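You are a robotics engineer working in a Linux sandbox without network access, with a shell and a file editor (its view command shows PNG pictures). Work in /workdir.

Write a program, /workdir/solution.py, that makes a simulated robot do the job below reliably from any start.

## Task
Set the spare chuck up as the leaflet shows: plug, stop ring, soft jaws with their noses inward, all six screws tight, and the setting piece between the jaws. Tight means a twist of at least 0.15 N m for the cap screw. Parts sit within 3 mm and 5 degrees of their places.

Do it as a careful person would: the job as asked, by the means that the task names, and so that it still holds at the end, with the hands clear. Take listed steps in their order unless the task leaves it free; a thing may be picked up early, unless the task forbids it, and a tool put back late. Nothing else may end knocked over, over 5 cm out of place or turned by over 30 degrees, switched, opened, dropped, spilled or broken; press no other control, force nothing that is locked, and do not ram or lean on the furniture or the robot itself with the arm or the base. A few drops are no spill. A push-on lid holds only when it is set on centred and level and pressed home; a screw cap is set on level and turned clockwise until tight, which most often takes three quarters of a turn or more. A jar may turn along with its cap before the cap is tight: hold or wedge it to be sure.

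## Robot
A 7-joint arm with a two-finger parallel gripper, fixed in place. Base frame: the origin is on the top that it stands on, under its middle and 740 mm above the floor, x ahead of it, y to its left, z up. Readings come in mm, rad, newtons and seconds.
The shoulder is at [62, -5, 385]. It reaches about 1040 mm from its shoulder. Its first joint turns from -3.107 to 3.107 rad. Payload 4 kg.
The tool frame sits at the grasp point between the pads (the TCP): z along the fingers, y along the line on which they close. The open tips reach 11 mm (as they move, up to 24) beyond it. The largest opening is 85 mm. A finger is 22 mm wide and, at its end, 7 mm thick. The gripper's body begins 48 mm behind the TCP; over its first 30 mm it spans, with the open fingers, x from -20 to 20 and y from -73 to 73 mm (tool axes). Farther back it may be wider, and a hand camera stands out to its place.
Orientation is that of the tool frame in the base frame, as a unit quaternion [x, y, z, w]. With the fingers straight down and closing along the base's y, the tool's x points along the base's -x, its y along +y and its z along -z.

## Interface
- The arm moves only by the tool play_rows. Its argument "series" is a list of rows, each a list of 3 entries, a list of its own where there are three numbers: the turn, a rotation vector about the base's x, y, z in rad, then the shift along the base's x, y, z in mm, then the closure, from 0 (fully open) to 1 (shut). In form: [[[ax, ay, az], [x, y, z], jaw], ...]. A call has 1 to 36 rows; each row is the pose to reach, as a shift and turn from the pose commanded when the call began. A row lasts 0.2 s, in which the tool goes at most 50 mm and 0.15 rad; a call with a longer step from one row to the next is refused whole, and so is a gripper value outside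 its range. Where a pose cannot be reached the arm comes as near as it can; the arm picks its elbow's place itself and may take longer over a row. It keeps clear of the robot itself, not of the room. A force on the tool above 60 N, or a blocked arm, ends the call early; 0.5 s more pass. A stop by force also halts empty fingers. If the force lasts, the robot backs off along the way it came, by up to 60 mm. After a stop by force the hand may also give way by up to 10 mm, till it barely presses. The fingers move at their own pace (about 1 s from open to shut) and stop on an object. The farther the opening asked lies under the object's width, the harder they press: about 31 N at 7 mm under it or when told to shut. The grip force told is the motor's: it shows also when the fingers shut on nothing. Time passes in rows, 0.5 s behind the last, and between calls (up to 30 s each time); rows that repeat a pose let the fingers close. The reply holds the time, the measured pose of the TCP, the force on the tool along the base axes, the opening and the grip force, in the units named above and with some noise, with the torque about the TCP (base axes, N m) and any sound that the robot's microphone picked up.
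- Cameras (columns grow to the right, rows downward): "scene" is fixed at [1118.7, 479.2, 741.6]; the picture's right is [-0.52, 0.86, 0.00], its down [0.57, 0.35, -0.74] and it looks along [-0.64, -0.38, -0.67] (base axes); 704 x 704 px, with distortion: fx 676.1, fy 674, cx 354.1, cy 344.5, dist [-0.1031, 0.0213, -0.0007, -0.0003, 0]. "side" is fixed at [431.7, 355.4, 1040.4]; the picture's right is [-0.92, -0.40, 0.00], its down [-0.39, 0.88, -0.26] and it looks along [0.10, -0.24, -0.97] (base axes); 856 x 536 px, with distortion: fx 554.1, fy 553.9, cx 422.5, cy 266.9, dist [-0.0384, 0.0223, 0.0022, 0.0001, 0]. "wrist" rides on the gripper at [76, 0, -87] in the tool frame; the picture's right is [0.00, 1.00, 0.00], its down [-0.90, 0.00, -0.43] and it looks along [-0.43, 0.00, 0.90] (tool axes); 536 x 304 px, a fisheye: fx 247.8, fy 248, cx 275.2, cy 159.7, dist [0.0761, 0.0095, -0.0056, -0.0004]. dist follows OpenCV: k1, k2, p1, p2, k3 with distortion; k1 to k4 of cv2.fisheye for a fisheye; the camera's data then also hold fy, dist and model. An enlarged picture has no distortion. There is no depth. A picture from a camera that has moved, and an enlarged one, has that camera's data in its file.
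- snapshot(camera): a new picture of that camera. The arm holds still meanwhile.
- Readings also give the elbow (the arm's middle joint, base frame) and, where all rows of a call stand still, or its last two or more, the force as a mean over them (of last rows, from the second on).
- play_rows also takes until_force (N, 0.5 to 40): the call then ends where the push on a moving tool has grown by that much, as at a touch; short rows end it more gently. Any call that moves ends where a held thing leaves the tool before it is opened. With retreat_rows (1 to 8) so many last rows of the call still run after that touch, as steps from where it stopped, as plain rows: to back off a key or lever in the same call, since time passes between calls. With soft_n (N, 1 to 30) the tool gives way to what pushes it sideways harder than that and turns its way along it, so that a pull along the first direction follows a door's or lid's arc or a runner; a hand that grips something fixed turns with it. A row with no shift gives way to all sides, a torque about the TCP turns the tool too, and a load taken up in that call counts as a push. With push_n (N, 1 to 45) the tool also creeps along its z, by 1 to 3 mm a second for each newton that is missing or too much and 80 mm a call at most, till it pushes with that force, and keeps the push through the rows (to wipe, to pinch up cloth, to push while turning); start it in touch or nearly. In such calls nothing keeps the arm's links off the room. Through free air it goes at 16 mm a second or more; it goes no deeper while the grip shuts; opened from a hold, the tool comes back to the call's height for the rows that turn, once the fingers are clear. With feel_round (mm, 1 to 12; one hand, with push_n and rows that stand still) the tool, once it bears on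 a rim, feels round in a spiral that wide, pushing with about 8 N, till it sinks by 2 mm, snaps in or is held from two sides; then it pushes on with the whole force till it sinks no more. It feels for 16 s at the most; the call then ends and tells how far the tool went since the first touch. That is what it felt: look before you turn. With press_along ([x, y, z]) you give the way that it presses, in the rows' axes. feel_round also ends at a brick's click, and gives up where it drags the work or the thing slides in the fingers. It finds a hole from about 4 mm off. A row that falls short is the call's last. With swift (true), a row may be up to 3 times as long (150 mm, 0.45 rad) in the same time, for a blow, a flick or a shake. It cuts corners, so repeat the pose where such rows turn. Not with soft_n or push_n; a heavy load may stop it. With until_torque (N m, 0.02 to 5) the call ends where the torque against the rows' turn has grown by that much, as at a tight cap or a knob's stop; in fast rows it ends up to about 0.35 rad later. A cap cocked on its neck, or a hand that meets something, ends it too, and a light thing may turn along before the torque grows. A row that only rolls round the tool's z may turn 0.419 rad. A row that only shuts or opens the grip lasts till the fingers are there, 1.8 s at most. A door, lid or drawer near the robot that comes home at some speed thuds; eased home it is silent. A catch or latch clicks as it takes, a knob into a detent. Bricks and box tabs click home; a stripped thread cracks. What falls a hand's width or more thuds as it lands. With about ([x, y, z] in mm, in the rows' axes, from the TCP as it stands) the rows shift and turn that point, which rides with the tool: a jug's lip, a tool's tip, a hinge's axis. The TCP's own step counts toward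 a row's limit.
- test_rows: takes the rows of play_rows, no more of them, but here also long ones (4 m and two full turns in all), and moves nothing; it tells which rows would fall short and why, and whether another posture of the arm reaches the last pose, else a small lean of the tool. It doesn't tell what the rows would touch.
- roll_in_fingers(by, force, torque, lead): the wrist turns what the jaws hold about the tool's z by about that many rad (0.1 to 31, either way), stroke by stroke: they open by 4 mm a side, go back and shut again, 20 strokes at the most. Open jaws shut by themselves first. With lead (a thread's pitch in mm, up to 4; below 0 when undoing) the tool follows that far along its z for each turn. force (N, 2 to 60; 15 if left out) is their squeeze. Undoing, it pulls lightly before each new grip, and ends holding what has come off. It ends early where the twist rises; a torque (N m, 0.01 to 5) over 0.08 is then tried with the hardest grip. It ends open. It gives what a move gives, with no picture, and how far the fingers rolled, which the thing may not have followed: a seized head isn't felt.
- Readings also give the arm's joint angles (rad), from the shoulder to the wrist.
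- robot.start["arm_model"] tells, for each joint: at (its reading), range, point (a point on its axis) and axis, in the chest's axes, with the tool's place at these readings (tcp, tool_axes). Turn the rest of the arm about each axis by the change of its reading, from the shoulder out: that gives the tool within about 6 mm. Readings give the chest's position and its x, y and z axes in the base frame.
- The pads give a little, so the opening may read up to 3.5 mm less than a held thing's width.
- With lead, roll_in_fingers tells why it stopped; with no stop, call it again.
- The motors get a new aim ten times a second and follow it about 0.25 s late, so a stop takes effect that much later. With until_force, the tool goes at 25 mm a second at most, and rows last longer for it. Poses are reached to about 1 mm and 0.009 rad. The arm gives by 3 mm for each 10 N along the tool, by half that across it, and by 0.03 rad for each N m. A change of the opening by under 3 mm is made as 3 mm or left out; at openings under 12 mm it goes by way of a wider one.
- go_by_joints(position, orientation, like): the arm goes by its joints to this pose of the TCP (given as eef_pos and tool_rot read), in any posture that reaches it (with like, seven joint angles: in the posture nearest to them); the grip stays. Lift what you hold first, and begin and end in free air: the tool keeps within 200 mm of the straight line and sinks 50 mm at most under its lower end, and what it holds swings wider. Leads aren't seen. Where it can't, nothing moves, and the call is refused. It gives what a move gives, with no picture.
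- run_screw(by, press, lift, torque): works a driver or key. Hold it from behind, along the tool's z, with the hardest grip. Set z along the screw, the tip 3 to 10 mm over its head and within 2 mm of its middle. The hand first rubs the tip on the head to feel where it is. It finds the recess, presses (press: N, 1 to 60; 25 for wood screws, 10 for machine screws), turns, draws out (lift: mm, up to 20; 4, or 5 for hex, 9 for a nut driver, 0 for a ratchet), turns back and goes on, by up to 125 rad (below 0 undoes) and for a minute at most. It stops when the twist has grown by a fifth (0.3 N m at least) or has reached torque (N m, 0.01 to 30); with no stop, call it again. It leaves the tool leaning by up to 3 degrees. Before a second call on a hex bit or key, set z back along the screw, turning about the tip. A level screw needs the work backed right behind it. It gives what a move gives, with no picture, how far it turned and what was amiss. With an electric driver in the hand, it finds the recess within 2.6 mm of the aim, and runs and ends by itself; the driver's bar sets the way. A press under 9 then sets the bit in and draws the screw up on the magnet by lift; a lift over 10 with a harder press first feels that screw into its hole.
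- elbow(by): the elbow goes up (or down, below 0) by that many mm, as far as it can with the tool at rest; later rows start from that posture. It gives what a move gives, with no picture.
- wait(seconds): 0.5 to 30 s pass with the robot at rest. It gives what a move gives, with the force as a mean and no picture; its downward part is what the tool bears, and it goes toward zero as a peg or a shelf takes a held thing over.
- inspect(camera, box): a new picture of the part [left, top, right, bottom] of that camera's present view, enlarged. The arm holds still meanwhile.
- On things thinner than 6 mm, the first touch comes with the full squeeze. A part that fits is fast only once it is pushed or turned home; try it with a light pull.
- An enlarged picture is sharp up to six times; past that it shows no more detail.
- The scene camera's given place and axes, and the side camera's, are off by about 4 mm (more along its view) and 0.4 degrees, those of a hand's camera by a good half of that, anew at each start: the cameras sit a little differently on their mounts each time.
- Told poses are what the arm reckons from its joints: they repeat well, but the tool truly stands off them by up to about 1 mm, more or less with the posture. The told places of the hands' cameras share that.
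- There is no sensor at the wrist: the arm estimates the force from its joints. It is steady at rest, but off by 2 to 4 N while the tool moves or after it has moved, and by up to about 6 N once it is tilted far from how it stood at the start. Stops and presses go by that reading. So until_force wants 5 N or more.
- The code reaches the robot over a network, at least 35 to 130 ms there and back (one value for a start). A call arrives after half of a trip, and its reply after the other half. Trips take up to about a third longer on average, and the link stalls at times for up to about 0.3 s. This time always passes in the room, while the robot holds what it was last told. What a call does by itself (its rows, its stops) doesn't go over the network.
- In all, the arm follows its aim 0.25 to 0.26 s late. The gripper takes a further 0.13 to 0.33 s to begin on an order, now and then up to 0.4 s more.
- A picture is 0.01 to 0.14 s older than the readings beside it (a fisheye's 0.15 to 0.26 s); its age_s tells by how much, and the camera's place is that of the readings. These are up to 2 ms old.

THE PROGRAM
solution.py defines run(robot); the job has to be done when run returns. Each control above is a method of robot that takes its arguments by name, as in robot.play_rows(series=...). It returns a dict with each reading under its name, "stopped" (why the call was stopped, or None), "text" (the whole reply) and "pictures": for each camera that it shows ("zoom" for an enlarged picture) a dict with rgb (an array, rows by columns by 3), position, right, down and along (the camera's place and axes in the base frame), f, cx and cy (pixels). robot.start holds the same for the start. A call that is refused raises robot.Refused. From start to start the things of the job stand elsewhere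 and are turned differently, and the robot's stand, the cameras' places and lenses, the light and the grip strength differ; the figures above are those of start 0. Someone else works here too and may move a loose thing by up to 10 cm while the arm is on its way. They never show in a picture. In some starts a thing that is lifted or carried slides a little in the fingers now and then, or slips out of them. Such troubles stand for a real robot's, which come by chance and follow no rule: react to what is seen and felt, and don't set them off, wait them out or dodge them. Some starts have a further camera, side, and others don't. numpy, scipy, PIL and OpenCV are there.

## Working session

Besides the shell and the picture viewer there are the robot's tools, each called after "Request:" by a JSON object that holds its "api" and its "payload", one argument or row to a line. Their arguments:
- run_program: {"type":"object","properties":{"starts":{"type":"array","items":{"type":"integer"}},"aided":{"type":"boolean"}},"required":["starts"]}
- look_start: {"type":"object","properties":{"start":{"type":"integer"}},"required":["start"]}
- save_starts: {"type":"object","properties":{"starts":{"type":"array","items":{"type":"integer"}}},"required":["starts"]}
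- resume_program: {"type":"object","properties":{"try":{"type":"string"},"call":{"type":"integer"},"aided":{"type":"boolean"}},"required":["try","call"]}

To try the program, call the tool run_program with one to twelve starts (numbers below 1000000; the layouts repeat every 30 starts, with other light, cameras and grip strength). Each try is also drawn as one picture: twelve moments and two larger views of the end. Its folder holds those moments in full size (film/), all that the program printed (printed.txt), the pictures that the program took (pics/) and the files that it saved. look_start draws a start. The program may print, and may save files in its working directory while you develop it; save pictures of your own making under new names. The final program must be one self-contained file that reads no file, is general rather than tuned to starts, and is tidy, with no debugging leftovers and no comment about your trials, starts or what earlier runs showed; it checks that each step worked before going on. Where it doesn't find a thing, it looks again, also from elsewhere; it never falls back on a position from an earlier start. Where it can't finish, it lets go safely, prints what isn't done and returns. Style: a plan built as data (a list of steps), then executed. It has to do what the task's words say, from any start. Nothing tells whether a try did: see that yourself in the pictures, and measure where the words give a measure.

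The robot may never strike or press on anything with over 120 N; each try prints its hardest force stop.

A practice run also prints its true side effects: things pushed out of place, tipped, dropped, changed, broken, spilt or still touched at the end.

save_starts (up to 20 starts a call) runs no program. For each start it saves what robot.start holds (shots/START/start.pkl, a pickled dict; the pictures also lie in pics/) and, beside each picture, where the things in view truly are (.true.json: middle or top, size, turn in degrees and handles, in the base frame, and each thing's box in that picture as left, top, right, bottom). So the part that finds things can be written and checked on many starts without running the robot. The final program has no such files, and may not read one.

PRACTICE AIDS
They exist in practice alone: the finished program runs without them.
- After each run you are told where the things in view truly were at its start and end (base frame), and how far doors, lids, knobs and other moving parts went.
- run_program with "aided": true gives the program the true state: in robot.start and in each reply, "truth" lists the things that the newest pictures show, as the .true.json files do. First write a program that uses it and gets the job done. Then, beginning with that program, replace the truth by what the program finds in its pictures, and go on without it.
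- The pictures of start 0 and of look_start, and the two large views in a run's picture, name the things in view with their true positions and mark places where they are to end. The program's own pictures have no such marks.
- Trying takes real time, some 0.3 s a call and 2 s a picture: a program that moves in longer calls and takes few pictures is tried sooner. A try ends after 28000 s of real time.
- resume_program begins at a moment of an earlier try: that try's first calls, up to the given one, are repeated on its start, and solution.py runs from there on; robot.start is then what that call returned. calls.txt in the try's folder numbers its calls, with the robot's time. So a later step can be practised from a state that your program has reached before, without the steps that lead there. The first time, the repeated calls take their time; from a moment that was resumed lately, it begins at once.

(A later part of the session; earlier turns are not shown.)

Request:
{"api": "run_program", "payload": {
  "starts": [500,503,505,509,512,517,523,526]
}}

```text
start 500: the program ran to its end; ended at 1809 s after 783 calls; force stops 0; side effects: none; picture: runs/048_start500/film.png
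truly, at the start (base frame, mm): bore plug middle [850.0, 143.0, 15.0], turned -3.0 degrees; stop ring middle [877.0, 7.0, 8.0], turned -20.0 degrees; setting piece middle [193.0, -91.0, 20.0], turned 3.0 degrees; soft jaw middle [614.0, 150.0, 14.0], turned 40.0 degrees; soft jaw middle [712.0, 25.0, 14.0], turned -180.0 degrees; soft jaw middle [703.0, -61.0, 14.0], turned -56.0 degrees; cap screw middle [337.0, 133.0, 23.0], turned 0.0 degrees; cap screw middle [302.0, 164.0, 5.0], turned 93.0 degrees; cap screw middle [273.0, 133.0, 23.0], turned 0.0 degrees; cap screw middle [337.0, 97.0, 23.0], turned 0.0 degrees; cap screw middle [305.0, 97.0, 23.0], turned 0.0 degrees; cap screw middle [273.0, 97.0, 23.0], turned 0.0 degrees; t-handle hex key middle [320.0, -50.0, 64.0], turned 180.0 degrees; leaflet middle [622.0, -275.0, 133.0], turned 178.0 degrees
truly, at the end (base frame, mm): bore plug middle [520.0, -10.0, 69.0], turned 160.0 degrees; stop ring middle [520.0, -10.0, 78.0], turned 172.0 degrees; setting piece middle [520.0, -10.0, 106.0], turned 66.0 degrees; soft jaw middle [470.0, 19.0, 93.0], turned 150.0 degrees; soft jaw middle [520.0, -68.0, 93.0], turned -90.0 degrees; soft jaw middle [570.0, 19.0, 93.0], turned 30.0 degrees; cap screw middle [520.0, -84.0, 89.0], turned -177.0 degrees; cap screw middle [456.0, 27.0, 89.0], turned 82.0 degrees; cap screw middle [584.0, 27.0, 89.0], turned -168.0 degrees; cap screw middle [520.0, -56.0, 89.0], turned -149.0 degrees; cap screw middle [480.0, 13.0, 89.0], turned -179.0 degrees; cap screw middle [560.0, 13.0, 89.0], turned 180.0 degrees; t-handle hex key middle [320.0, -50.0, 64.0], turned -179.0 degrees; leaflet middle [622.0, -275.0, 133.0], turned 178.0 degrees
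Trying to set soft jaw 3, nose inward: the soft jaw slipped out of the fingers.
The chuck is set up.

start 503: the program ran to its end; ended at 1279 s after 510 calls; force stops 0; side effects: none; picture: runs/048_start503/film.png
truly, at the start (base frame, mm): bore plug middle [871.0, 78.0, 15.0], turned -19.0 degrees; stop ring middle [835.0, -125.0, 8.0], turned -20.0 degrees; setting piece middle [177.0, 47.0, 20.0], turned -34.0 degrees; soft jaw middle [641.0, 159.0, 14.0], turned -83.0 degrees; soft jaw middle [720.0, 67.0, 14.0], turned -178.0 degrees; soft jaw middle [740.0, -33.0, 14.0], turned -10.0 degrees; cap screw middle [337.0, 133.0, 23.0], turned 0.0 degrees; cap screw middle [305.0, 133.0, 23.0], turned 0.0 degrees; cap screw middle [273.0, 133.0, 23.0], turned 0.0 degrees; cap screw middle [337.0, 97.0, 23.0], turned 0.0 degrees; cap screw middle [305.0, 97.0, 23.0], turned 0.0 degrees; cap screw middle [273.0, 97.0, 23.0], turned 0.0 degrees; t-handle hex key middle [320.0, -50.0, 64.0], turned 180.0 degrees; leaflet middle [506.0, -300.0, 133.0], turned -177.0 degrees
truly, at the end (base frame, mm): bore plug middle [520.0, -10.0, 69.0], turned 129.0 degrees; stop ring middle [520.0, -10.0, 78.0], turned 168.0 degrees; setting piece middle [520.0, -10.0, 106.0], turned -12.0 degrees; soft jaw middle [470.0, 19.0, 93.0], turned 150.0 degrees; soft jaw middle [570.0, 19.0, 93.0], turned 30.0 degrees; soft jaw middle [520.0, -68.0, 93.0], turned -90.0 degrees; cap screw middle [520.0, -84.0, 89.0], turned 176.0 degrees; cap screw middle [456.0, 27.0, 89.0], turned -167.0 degrees; cap screw middle [584.0, 27.0, 89.0], turned -172.0 degrees; cap screw middle [520.0, -56.0, 89.0], turned -169.0 degrees; cap screw middle [480.0, 13.0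, 89.0], turned -175.0 degrees; cap screw middle [560.0, 13.0, 89.0], turned -178.0 degrees; t-handle hex key middle [320.0, -50.0, 64.0], turned -180.0 degrees; leaflet middle [506.0, -300.0, 133.0], turned -177.0 degrees
The chuck is set up.

start 505: the program ran to its end; ended at 1255 s after 505 calls; force stops 0; side effects: none; picture: runs/048_start505/film.png
truly, at the start (base frame, mm): bore plug middle [534.0, 688.0, 15.0], turned 62.0 degrees; stop ring middle [619.0, 516.0, 8.0], turned 56.0 degrees; setting piece middle [296.0, 119.0, 20.0], turned 20.0 degrees; soft jaw middle [429.0, 601.0, 14.0], turned 84.0 degrees; soft jaw middle [359.0, 558.0, 14.0], turned -12.0 degrees; soft jaw middle [586.0, 347.0, 14.0], turned 7.0 degrees; cap screw middle [144.0, 332.0, 23.0], turned 45.0 degrees; cap screw middle [122.0, 310.0, 23.0], turned 45.0 degrees; cap screw middle [99.0, 287.0, 23.0], turned 45.0 degrees; cap screw middle [170.0, 307.0, 23.0], turned 45.0 degrees; cap screw middle [147.0, 284.0, 23.0], turned 45.0 degrees; cap screw middle [125.0, 262.0, 23.0], turned 45.0 degrees; t-handle hex key middle [262.0, 191.0, 64.0], turned -135.0 degrees
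truly, at the end (base frame, mm): bore plug middle [375.0, 361.0, 69.0], turned -112.0 degrees; stop ring middle [375.0, 361.0, 78.0], turned 20.0 degrees; setting piece middle [375.0, 361.0, 106.0], turned 113.0 degrees; soft jaw middle [416.0, 320.0, 93.0], turned -45.0 degrees; soft jaw middle [390.0, 417.0, 93.0], turned 75.0 degrees; soft jaw middle [319.0, 345.0, 93.0], turned -165.0 degrees; cap screw middle [427.0, 308.0, 89.0], turned -126.0 degrees; cap screw middle [303.0, 341.0, 89.0], turned -129.0 degrees; cap screw middle [394.0, 432.0, 89.0], turned -115.0 degrees; cap screw middle [407.0, 328.0, 89.0], turned -119.0 degrees; cap screw middle [330.0, 349.0, 89.0], turned -137.0 degrees; cap screw middle [387.0, 405.0, 89.0], turned -137.0 degrees; t-handle hex key middle [262.0, 191.0, 64.0], turned -135.0 degrees; leaflet middle [578.0, 124.0, 133.0], turned -137.0 degrees
The chuck is set up.

start 509: the program ran to its end; ended at 1276 s after 519 calls; force stops 0; side effects: none; picture: runs/048_start509/film.png
truly, at the start (base frame, mm): bore plug middle [78.0, -813.0, 15.0], turned -69.0 degrees; stop ring middle [-28.0, -780.0, 8.0], turned -55.0 degrees; setting piece middle [-39.0, -209.0, 20.0], turned -123.0 degrees; soft jaw middle [148.0, -686.0, 14.0], turned -12.0 degrees; soft jaw middle [3.0, -671.0, 14.0], turned 77.0 degrees; soft jaw middle [-88.0, -691.0, 14.0], turned -85.0 degrees; cap screw middle [133.0, -337.0, 23.0], turned -90.0 degrees; cap screw middle [133.0, -305.0, 23.0], turned -90.0 degrees; cap screw middle [133.0, -273.0, 23.0], turned -90.0 degrees; cap screw middle [97.0, -337.0, 23.0], turned -90.0 degrees; cap screw middle [97.0, -305.0, 23.0], turned -90.0 degrees; cap screw middle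 [97.0, -273.0, 23.0], turned -90.0 degrees; t-handle hex key middle [-50.0, -320.0, 64.0], turned 90.0 degrees; leaflet middle [-329.0, -469.0, 133.0], turned 88.0 degrees
truly, at the end (base frame, mm): bore plug middle [-10.0, -520.0, 69.0], turned 123.0 degrees; stop ring middle [-10.0, -520.0, 78.0], turned -79.0 degrees; setting piece middle [-10.0, -521.0, 106.0], turned -110.0 degrees; soft jaw middle [19.0, -470.0, 93.0], turned 60.0 degrees; soft jaw middle [-68.0, -520.0, 93.0], turned 180.0 degrees; soft jaw middle [19.0, -571.0, 93.0], turned -60.0 degrees; cap screw middle [-84.0, -520.0, 89.0], turned 94.0 degrees; cap screw middle [27.0, -456.0, 89.0], turned 96.0 degrees; cap screw middle [27.0, -584.0, 89.0], turned 97.0 degrees; cap screw middle [-56.0, -520.0, 89.0], turned 91.0 degrees; cap screw middle [13.0, -480.0, 89.0], turned 103.0 degrees; cap screw middle [13.0, -560.0, 89.0], turned 95.0 degrees; t-handle hex key middle [-50.0, -320.0, 64.0], turned 90.0 degrees; leaflet middle [-329.0, -469.0, 133.0], turned 88.0 degrees
The chuck is set up.

start 512: the program ran to its end; ended at 1305 s after 518 calls; force stops 0; side effects: none; picture: runs/048_start512/film.png
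truly, at the start (base frame, mm): bore plug middle [559.0, 652.0, 15.0], turned 72.0 degrees; stop ring middle [667.0, 495.0, 8.0], turned 16.0 degrees; setting piece middle [194.0, 60.0, 20.0], turned 26.0 degrees; soft jaw middle [444.0, 521.0, 14.0], turned 68.0 degrees; soft jaw middle [541.0, 516.0, 14.0], turned -134.0 degrees; soft jaw middle [592.0, 386.0, 14.0], turned -31.0 degrees; cap screw middle [180.0, 297.0, 23.0], turned 45.0 degrees; cap screw middle [157.0, 274.0, 23.0], turned 45.0 degrees; cap screw middle [134.0, 252.0, 23.0], turned 45.0 degrees; cap screw middle [205.0, 271.0, 23.0], turned 45.0 degrees; cap screw middle [182.0, 249.0, 23.0], turned 45.0 degrees; cap screw middle [160.0, 226.0, 23.0], turned 45.0 degrees; t-handle hex key middle [297.0, 155.0, 64.0], turned -135.0 degrees
truly, at the end (base frame, mm): bore plug middle [410.0, 325.0, 69.0], turned -126.0 degrees; stop ring middle [410.0, 325.0, 78.0], turned -99.0 degrees; setting piece middle [410.0, 325.0, 106.0], turned 89.0 degrees; soft jaw middle [354.0, 310.0, 93.0], turned -165.0 degrees; soft jaw middle [451.0, 284.0, 93.0], turned -45.0 degrees; soft jaw middle [425.0, 381.0, 93.0], turned 75.0 degrees; cap screw middle [463.0, 273.0, 89.0], turned -134.0 degrees; cap screw middle [339.0, 306.0, 89.0], turned -125.0 degrees; cap screw middle [429.0, 397.0, 89.0], turned -120.0 degrees; cap screw middle [443.0, 293.0, 89.0], turned -124.0 degrees; cap screw middle [366.0, 313.0, 89.0], turned -124.0 degrees; cap screw middle [422.0, 370.0, 89.0], turned -134.0 degrees; t-handle hex key middle [296.0, 156.0, 64.0], turned -135.0 degrees; leaflet middle [636.0, 169.0, 133.0], turned -139.0 degrees
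The chuck is set up.

start 517: the program ran to its end; ended at 1290 s after 531 calls; force stops 0; side effects: none; picture: runs/048_start517/film.png
truly, at the start (base frame, mm): bore plug middle [567.0, 606.0, 15.0], turned -152.0 degrees; stop ring middle [721.0, 451.0, 8.0], turned 15.0 degrees; setting piece middle [181.0, 38.0, 20.0], turned 69.0 degrees; soft jaw middle [429.0, 527.0, 14.0], turned 52.0 degrees; soft jaw middle [566.0, 468.0, 14.0], turned -110.0 degrees; soft jaw middle [610.0, 411.0, 14.0], turned 14.0 degrees; cap screw middle [215.0, 262.0, 23.0], turned 45.0 degrees; cap screw middle [192.0, 239.0, 23.0], turned 45.0 degrees; cap screw middle [170.0, 216.0, 23.0], turned 45.0 degrees; cap screw middle [240.0, 236.0, 23.0], turned 45.0 degrees; cap screw middle [218.0, 214.0, 23.0], turned 45.0 degrees; cap screw middle [195.0, 191.0, 23.0], turned 45.0 degrees; t-handle hex key middle [332.0, 120.0, 64.0], turned -135.0 degrees; leaflet middle [627.0, 101.0, 133.0], turned -147.0 degrees
truly, at the end (base frame, mm): bore plug middle [446.0, 290.0, 69.0], turned 31.0 degrees; stop ring middle [445.0, 290.0, 78.0], turned -10.0 degrees; setting piece middle [445.0, 290.0, 106.0], turned 105.0 degrees; soft jaw middle [461.0, 346.0, 93.0], turned 75.0 degrees; soft jaw middle [390.0, 275.0, 93.0], turned -165.0 degrees; soft jaw middle [487.0, 249.0, 93.0], turned -45.0 degrees; cap screw middle [498.0, 238.0, 89.0], turned -131.0 degrees; cap screw middle [374.0, 271.0, 89.0], turned -129.0 degrees; cap screw middle [465.0, 361.0, 89.0], turned -140.0 degrees; cap screw middle [478.0, 257.0, 89.0], turned -147.0 degrees; cap screw middle [401.0, 278.0, 89.0], turned -133.0 degrees; cap screw middle [457.0, 334.0, 89.0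], turned -149.0 degrees; t-handle hex key middle [333.0, 120.0, 64.0], turned -135.0 degrees; leaflet middle [627.0, 101.0, 133.0], turned -147.0 degrees
The chuck is set up.

start 523: the program ran to its end; ended at 1645 s after 727 calls; force stops 0; side effects: none; picture: runs/048_start523/film.png
truly, at the start (base frame, mm): bore plug middle [780.0, 173.0, 15.0], turned -9.0 degrees; stop ring middle [840.0, -46.0, 8.0], turned 3.0 degrees; setting piece middle [231.0, -28.0, 20.0], turned 10.0 degrees; soft jaw middle [587.0, 161.0, 14.0], turned 64.0 degrees; soft jaw middle [683.0, 80.0, 14.0], turned -25.0 degrees; soft jaw middle [723.0, -24.0, 14.0], turned 137.0 degrees; cap screw middle [337.0, 133.0, 23.0], turned 0.0 degrees; cap screw middle [305.0, 133.0, 23.0], turned 0.0 degrees; cap screw middle [273.0, 133.0, 23.0], turned 0.0 degrees; cap screw middle [337.0, 97.0, 23.0], turned 0.0 degrees; cap screw middle [305.0, 97.0, 23.0], turned 0.0 degrees; cap screw middle [273.0, 97.0, 23.0], turned 0.0 degrees; t-handle hex key middle [320.0, -50.0, 64.0], turned 180.0 degrees
truly, at the end (base frame, mm): bore plug middle [520.0, -10.0, 69.0], turned -30.0 degrees; stop ring middle [520.0, -10.0, 78.0], turned -114.0 degrees; setting piece middle [520.0, -10.0, 106.0], turned -47.0 degrees; soft jaw middle [570.0, 19.0, 93.0], turned 30.0 degrees; soft jaw middle [520.0, -68.0, 93.0], turned -90.0 degrees; soft jaw middle [470.0, 19.0, 93.0], turned 150.0 degrees; cap screw middle [520.0, -84.0, 89.0], turned 156.0 degrees; cap screw middle [456.0, 27.0, 89.0], turned -170.0 degrees; cap screw middle [584.0, 27.0, 89.0], turned -173.0 degrees; cap screw middle [520.0, -56.0, 89.0], turned -171.0 degrees; cap screw middle [480.0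, 13.0, 89.0], turned -173.0 degrees; cap screw middle [560.0, 13.0, 89.0], turned 169.0 degrees; t-handle hex key middle [320.0, -50.0, 64.0], turned -180.0 degrees; leaflet middle [529.0, -264.0, 133.0], turned 170.0 degrees
Trying to put the stop ring on the plug: the stop ring slipped out of the fingers.
The chuck is set up.

start 526: the program ran to its end; ended at 1264 s after 516 calls; force stops 0; side effects: none; picture: runs/048_start526/film.png
truly, at the start (base frame, mm): bore plug middle [835.0, 144.0, 15.0], turned -5.0 degrees; stop ring middle [869.0, -41.0, 8.0], turned 31.0 degrees; setting piece middle [185.0, -106.0, 20.0], turned -29.0 degrees; soft jaw middle [690.0, 175.0, 14.0], turned -1.0 degrees; soft jaw middle [719.0, 32.0, 14.0], turned -3.0 degrees; soft jaw middle [751.0, -76.0, 14.0], turned 10.0 degrees; cap screw middle [337.0, 133.0, 23.0], turned 0.0 degrees; cap screw middle [305.0, 133.0, 23.0], turned 0.0 degrees; cap screw middle [273.0, 133.0, 23.0], turned 0.0 degrees; cap screw middle [337.0, 97.0, 23.0], turned 0.0 degrees; cap screw middle [305.0, 97.0, 23.0], turned 0.0 degrees; cap screw middle [273.0, 97.0, 23.0], turned 0.0 degrees
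truly, at the end (base frame, mm): bore plug middle [520.0, -10.0, 69.0], turned 151.0 degrees; stop ring middle [520.0, -10.0, 78.0], turned -135.0 degrees; setting piece middle [520.0, -10.0, 106.0], turned 34.0 degrees; soft jaw middle [520.0, -68.0, 93.0], turned -90.0 degrees; soft jaw middle [470.0, 19.0, 93.0], turned 150.0 degrees; soft jaw middle [570.0, 19.0, 93.0], turned 30.0 degrees; cap screw middle [520.0, -84.0, 89.0], turned -178.0 degrees; cap screw middle [456.0, 27.0, 89.0], turned -172.0 degrees; cap screw middle [584.0, 27.0, 89.0], turned -167.0 degrees; cap screw middle [520.0, -56.0, 89.0], turned -170.0 degrees; cap screw middle [480.0, 13.0, 89.0], turned -172.0 degrees; cap screw middle [560.0, 13.0, 89.0], turned 179.0 degrees; t-handle hex key middle [320.0, -50.0, 64.0], turned -180.0 degrees; leaflet middle [513.0, -239.0, 133.0], turned -173.0 degrees
The chuck is set up.
```

```bash
cd /workdir && cp -r src tmp/src_048 && ls runs/048_start500 | head -20 && grep -n "==" runs/048_start500/log.txt | head -60; grep -n "==" runs/048_start523/log.txt | head -60
```

```text
calls.txt
film
film.png
fits.pkl
log.txt
o001_find_bench_CHUCK.jpg
o002_find_bench_PLATE.jpg
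o003_find_bench_CHUCK.jpg
o004_find_bench_PLATE.jpg
o005_find_bench_CHUCK.jpg
o006_find_bench_PLATE.jpg
o007_find_bench_CHUCK.jpg
o008_find_bench_PLATE.jpg
o009_find_bench_CHUCK.jpg
o010_find_bench_PLATE.jpg
o011_find_bench_CHUCK.jpg
o012_find_bench_PLATE.jpg
o013_measure_chuck_None.jpg
o014_measure_chuck_CHUCK.jpg
o015_measure_chuck_CHUCK.jpg
1:== measure the chuck  (call 0, t 0, wall 0)
30:== measure the screw block  (call 12, t 28, wall 39)
34:== measure the key's stand  (call 16, t 34, wall 51)
38:== find the parts  (call 20, t 40, wall 65)
41:== make sure of the plug  (call 20, t 40, wall 93)
42:== make sure of the stop ring  (call 20, t 40, wall 93)
43:== make sure of the soft jaw  (call 20, t 40, wall 93)
44:== make sure of the setting piece  (call 20, t 40, wall 93)
45:== put the plug in the bore  (call 20, t 40, wall 93)
65:== put the stop ring on the plug  (call 37, t 95, wall 148)
87:== set soft jaw 1, nose inward  (call 55, t 136, wall 190)
108:== set soft jaw 2, nose inward  (call 73, t 164, wall 231)
129:== set soft jaw 3, nose inward  (call 91, t 191, wall 268)
143:== set soft jaw 3, nose inward  (call 101, t 212, wall 289)
282:== put in screw 1  (call 213, t 436, wall 587)
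303:== put in screw 2  (call 231, t 462, wall 625)
323:== put in screw 3  (call 248, t 487, wall 660)
343:== put in screw 4  (call 265, t 510, wall 694)
436:== put in screw 5  (call 337, t 642, wall 880)
455:== put in screw 6  (call 353, t 663, wall 911)
477:== take the key  (call 372, t 689, wall 946)
493:== tighten screw 1  (call 385, t 715, wall 979)
547:== tighten screw 2  (call 427, t 850, wall 1168)
610:== tighten screw 3  (call 475, t 1000, wall 1354)
726:== tighten screw 4  (call 567, t 1239, wall 1631)
835:== tighten screw 5  (call 652, t 1453, wall 1865)
891:== tighten screw 6  (call 696, t 1594, wall 2022)
973:== put the key back in its stand  (call 758, t 1773, wall 2229)
981:== put the setting piece between the jaws  (call 765, t 1784, wall 2242)
1000:== take the hand clear  (call 781, t 1808, wall 2268)
1:== measure the chuck  (call 0, t 0, wall 0)
30:== measure the screw block  (call 12, t 28, wall 40)
34:== measure the key's stand  (call 16, t 34, wall 49)
38:== find the parts  (call 20, t 40, wall 64)
41:== make sure of the plug  (call 20, t 40, wall 93)
42:== make sure of the stop ring  (call 20, t 40, wall 93)
43:== make sure of the soft jaw  (call 20, t 40, wall 93)
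44:== make sure of the setting piece  (call 20, t 40, wall 93)
45:== put the plug in the bore  (call 20, t 40, wall 93)
67:== put the stop ring on the plug  (call 39, t 81, wall 137)
80:== put the stop ring on the plug  (call 48, t 98, wall 153)
105:== set soft jaw 1, nose inward  (call 69, t 137, wall 199)
126:== set soft jaw 2, nose inward  (call 87, t 160, wall 233)
146:== set soft jaw 3, nose inward  (call 104, t 185, wall 267)
167:== put in screw 1  (call 122, t 211, wall 303)
188:== put in screw 2  (call 140, t 238, wall 337)
209:== put in screw 3  (call 158, t 264, wall 374)
230:== put in screw 4  (call 176, t 288, wall 409)
250:== put in screw 5  (call 193, t 311, wall 441)
269:== put in screw 6  (call 209, t 334, wall 476)
291:== take the key  (call 228, t 359, wall 516)
307:== tighten screw 1  (call 241, t 386, wall 549)
430:== tighten screw 2  (call 335, t 610, wall 873)
614:== tighten screw 3  (call 475, t 928, wall 1271)
687:== tighten screw 4  (call 531, t 1101, wall 1480)
743:== tighten screw 5  (call 574, t 1243, wall 1647)
835:== tighten screw 6  (call 648, t 1442, wall 1874)
904:== put the key back in its stand  (call 701, t 1602, wall 2053)
911:== put the setting piece between the jaws  (call 707, t 1612, wall 2064)
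933:== take the hand clear  (call 726, t 1644, wall 2098)
```

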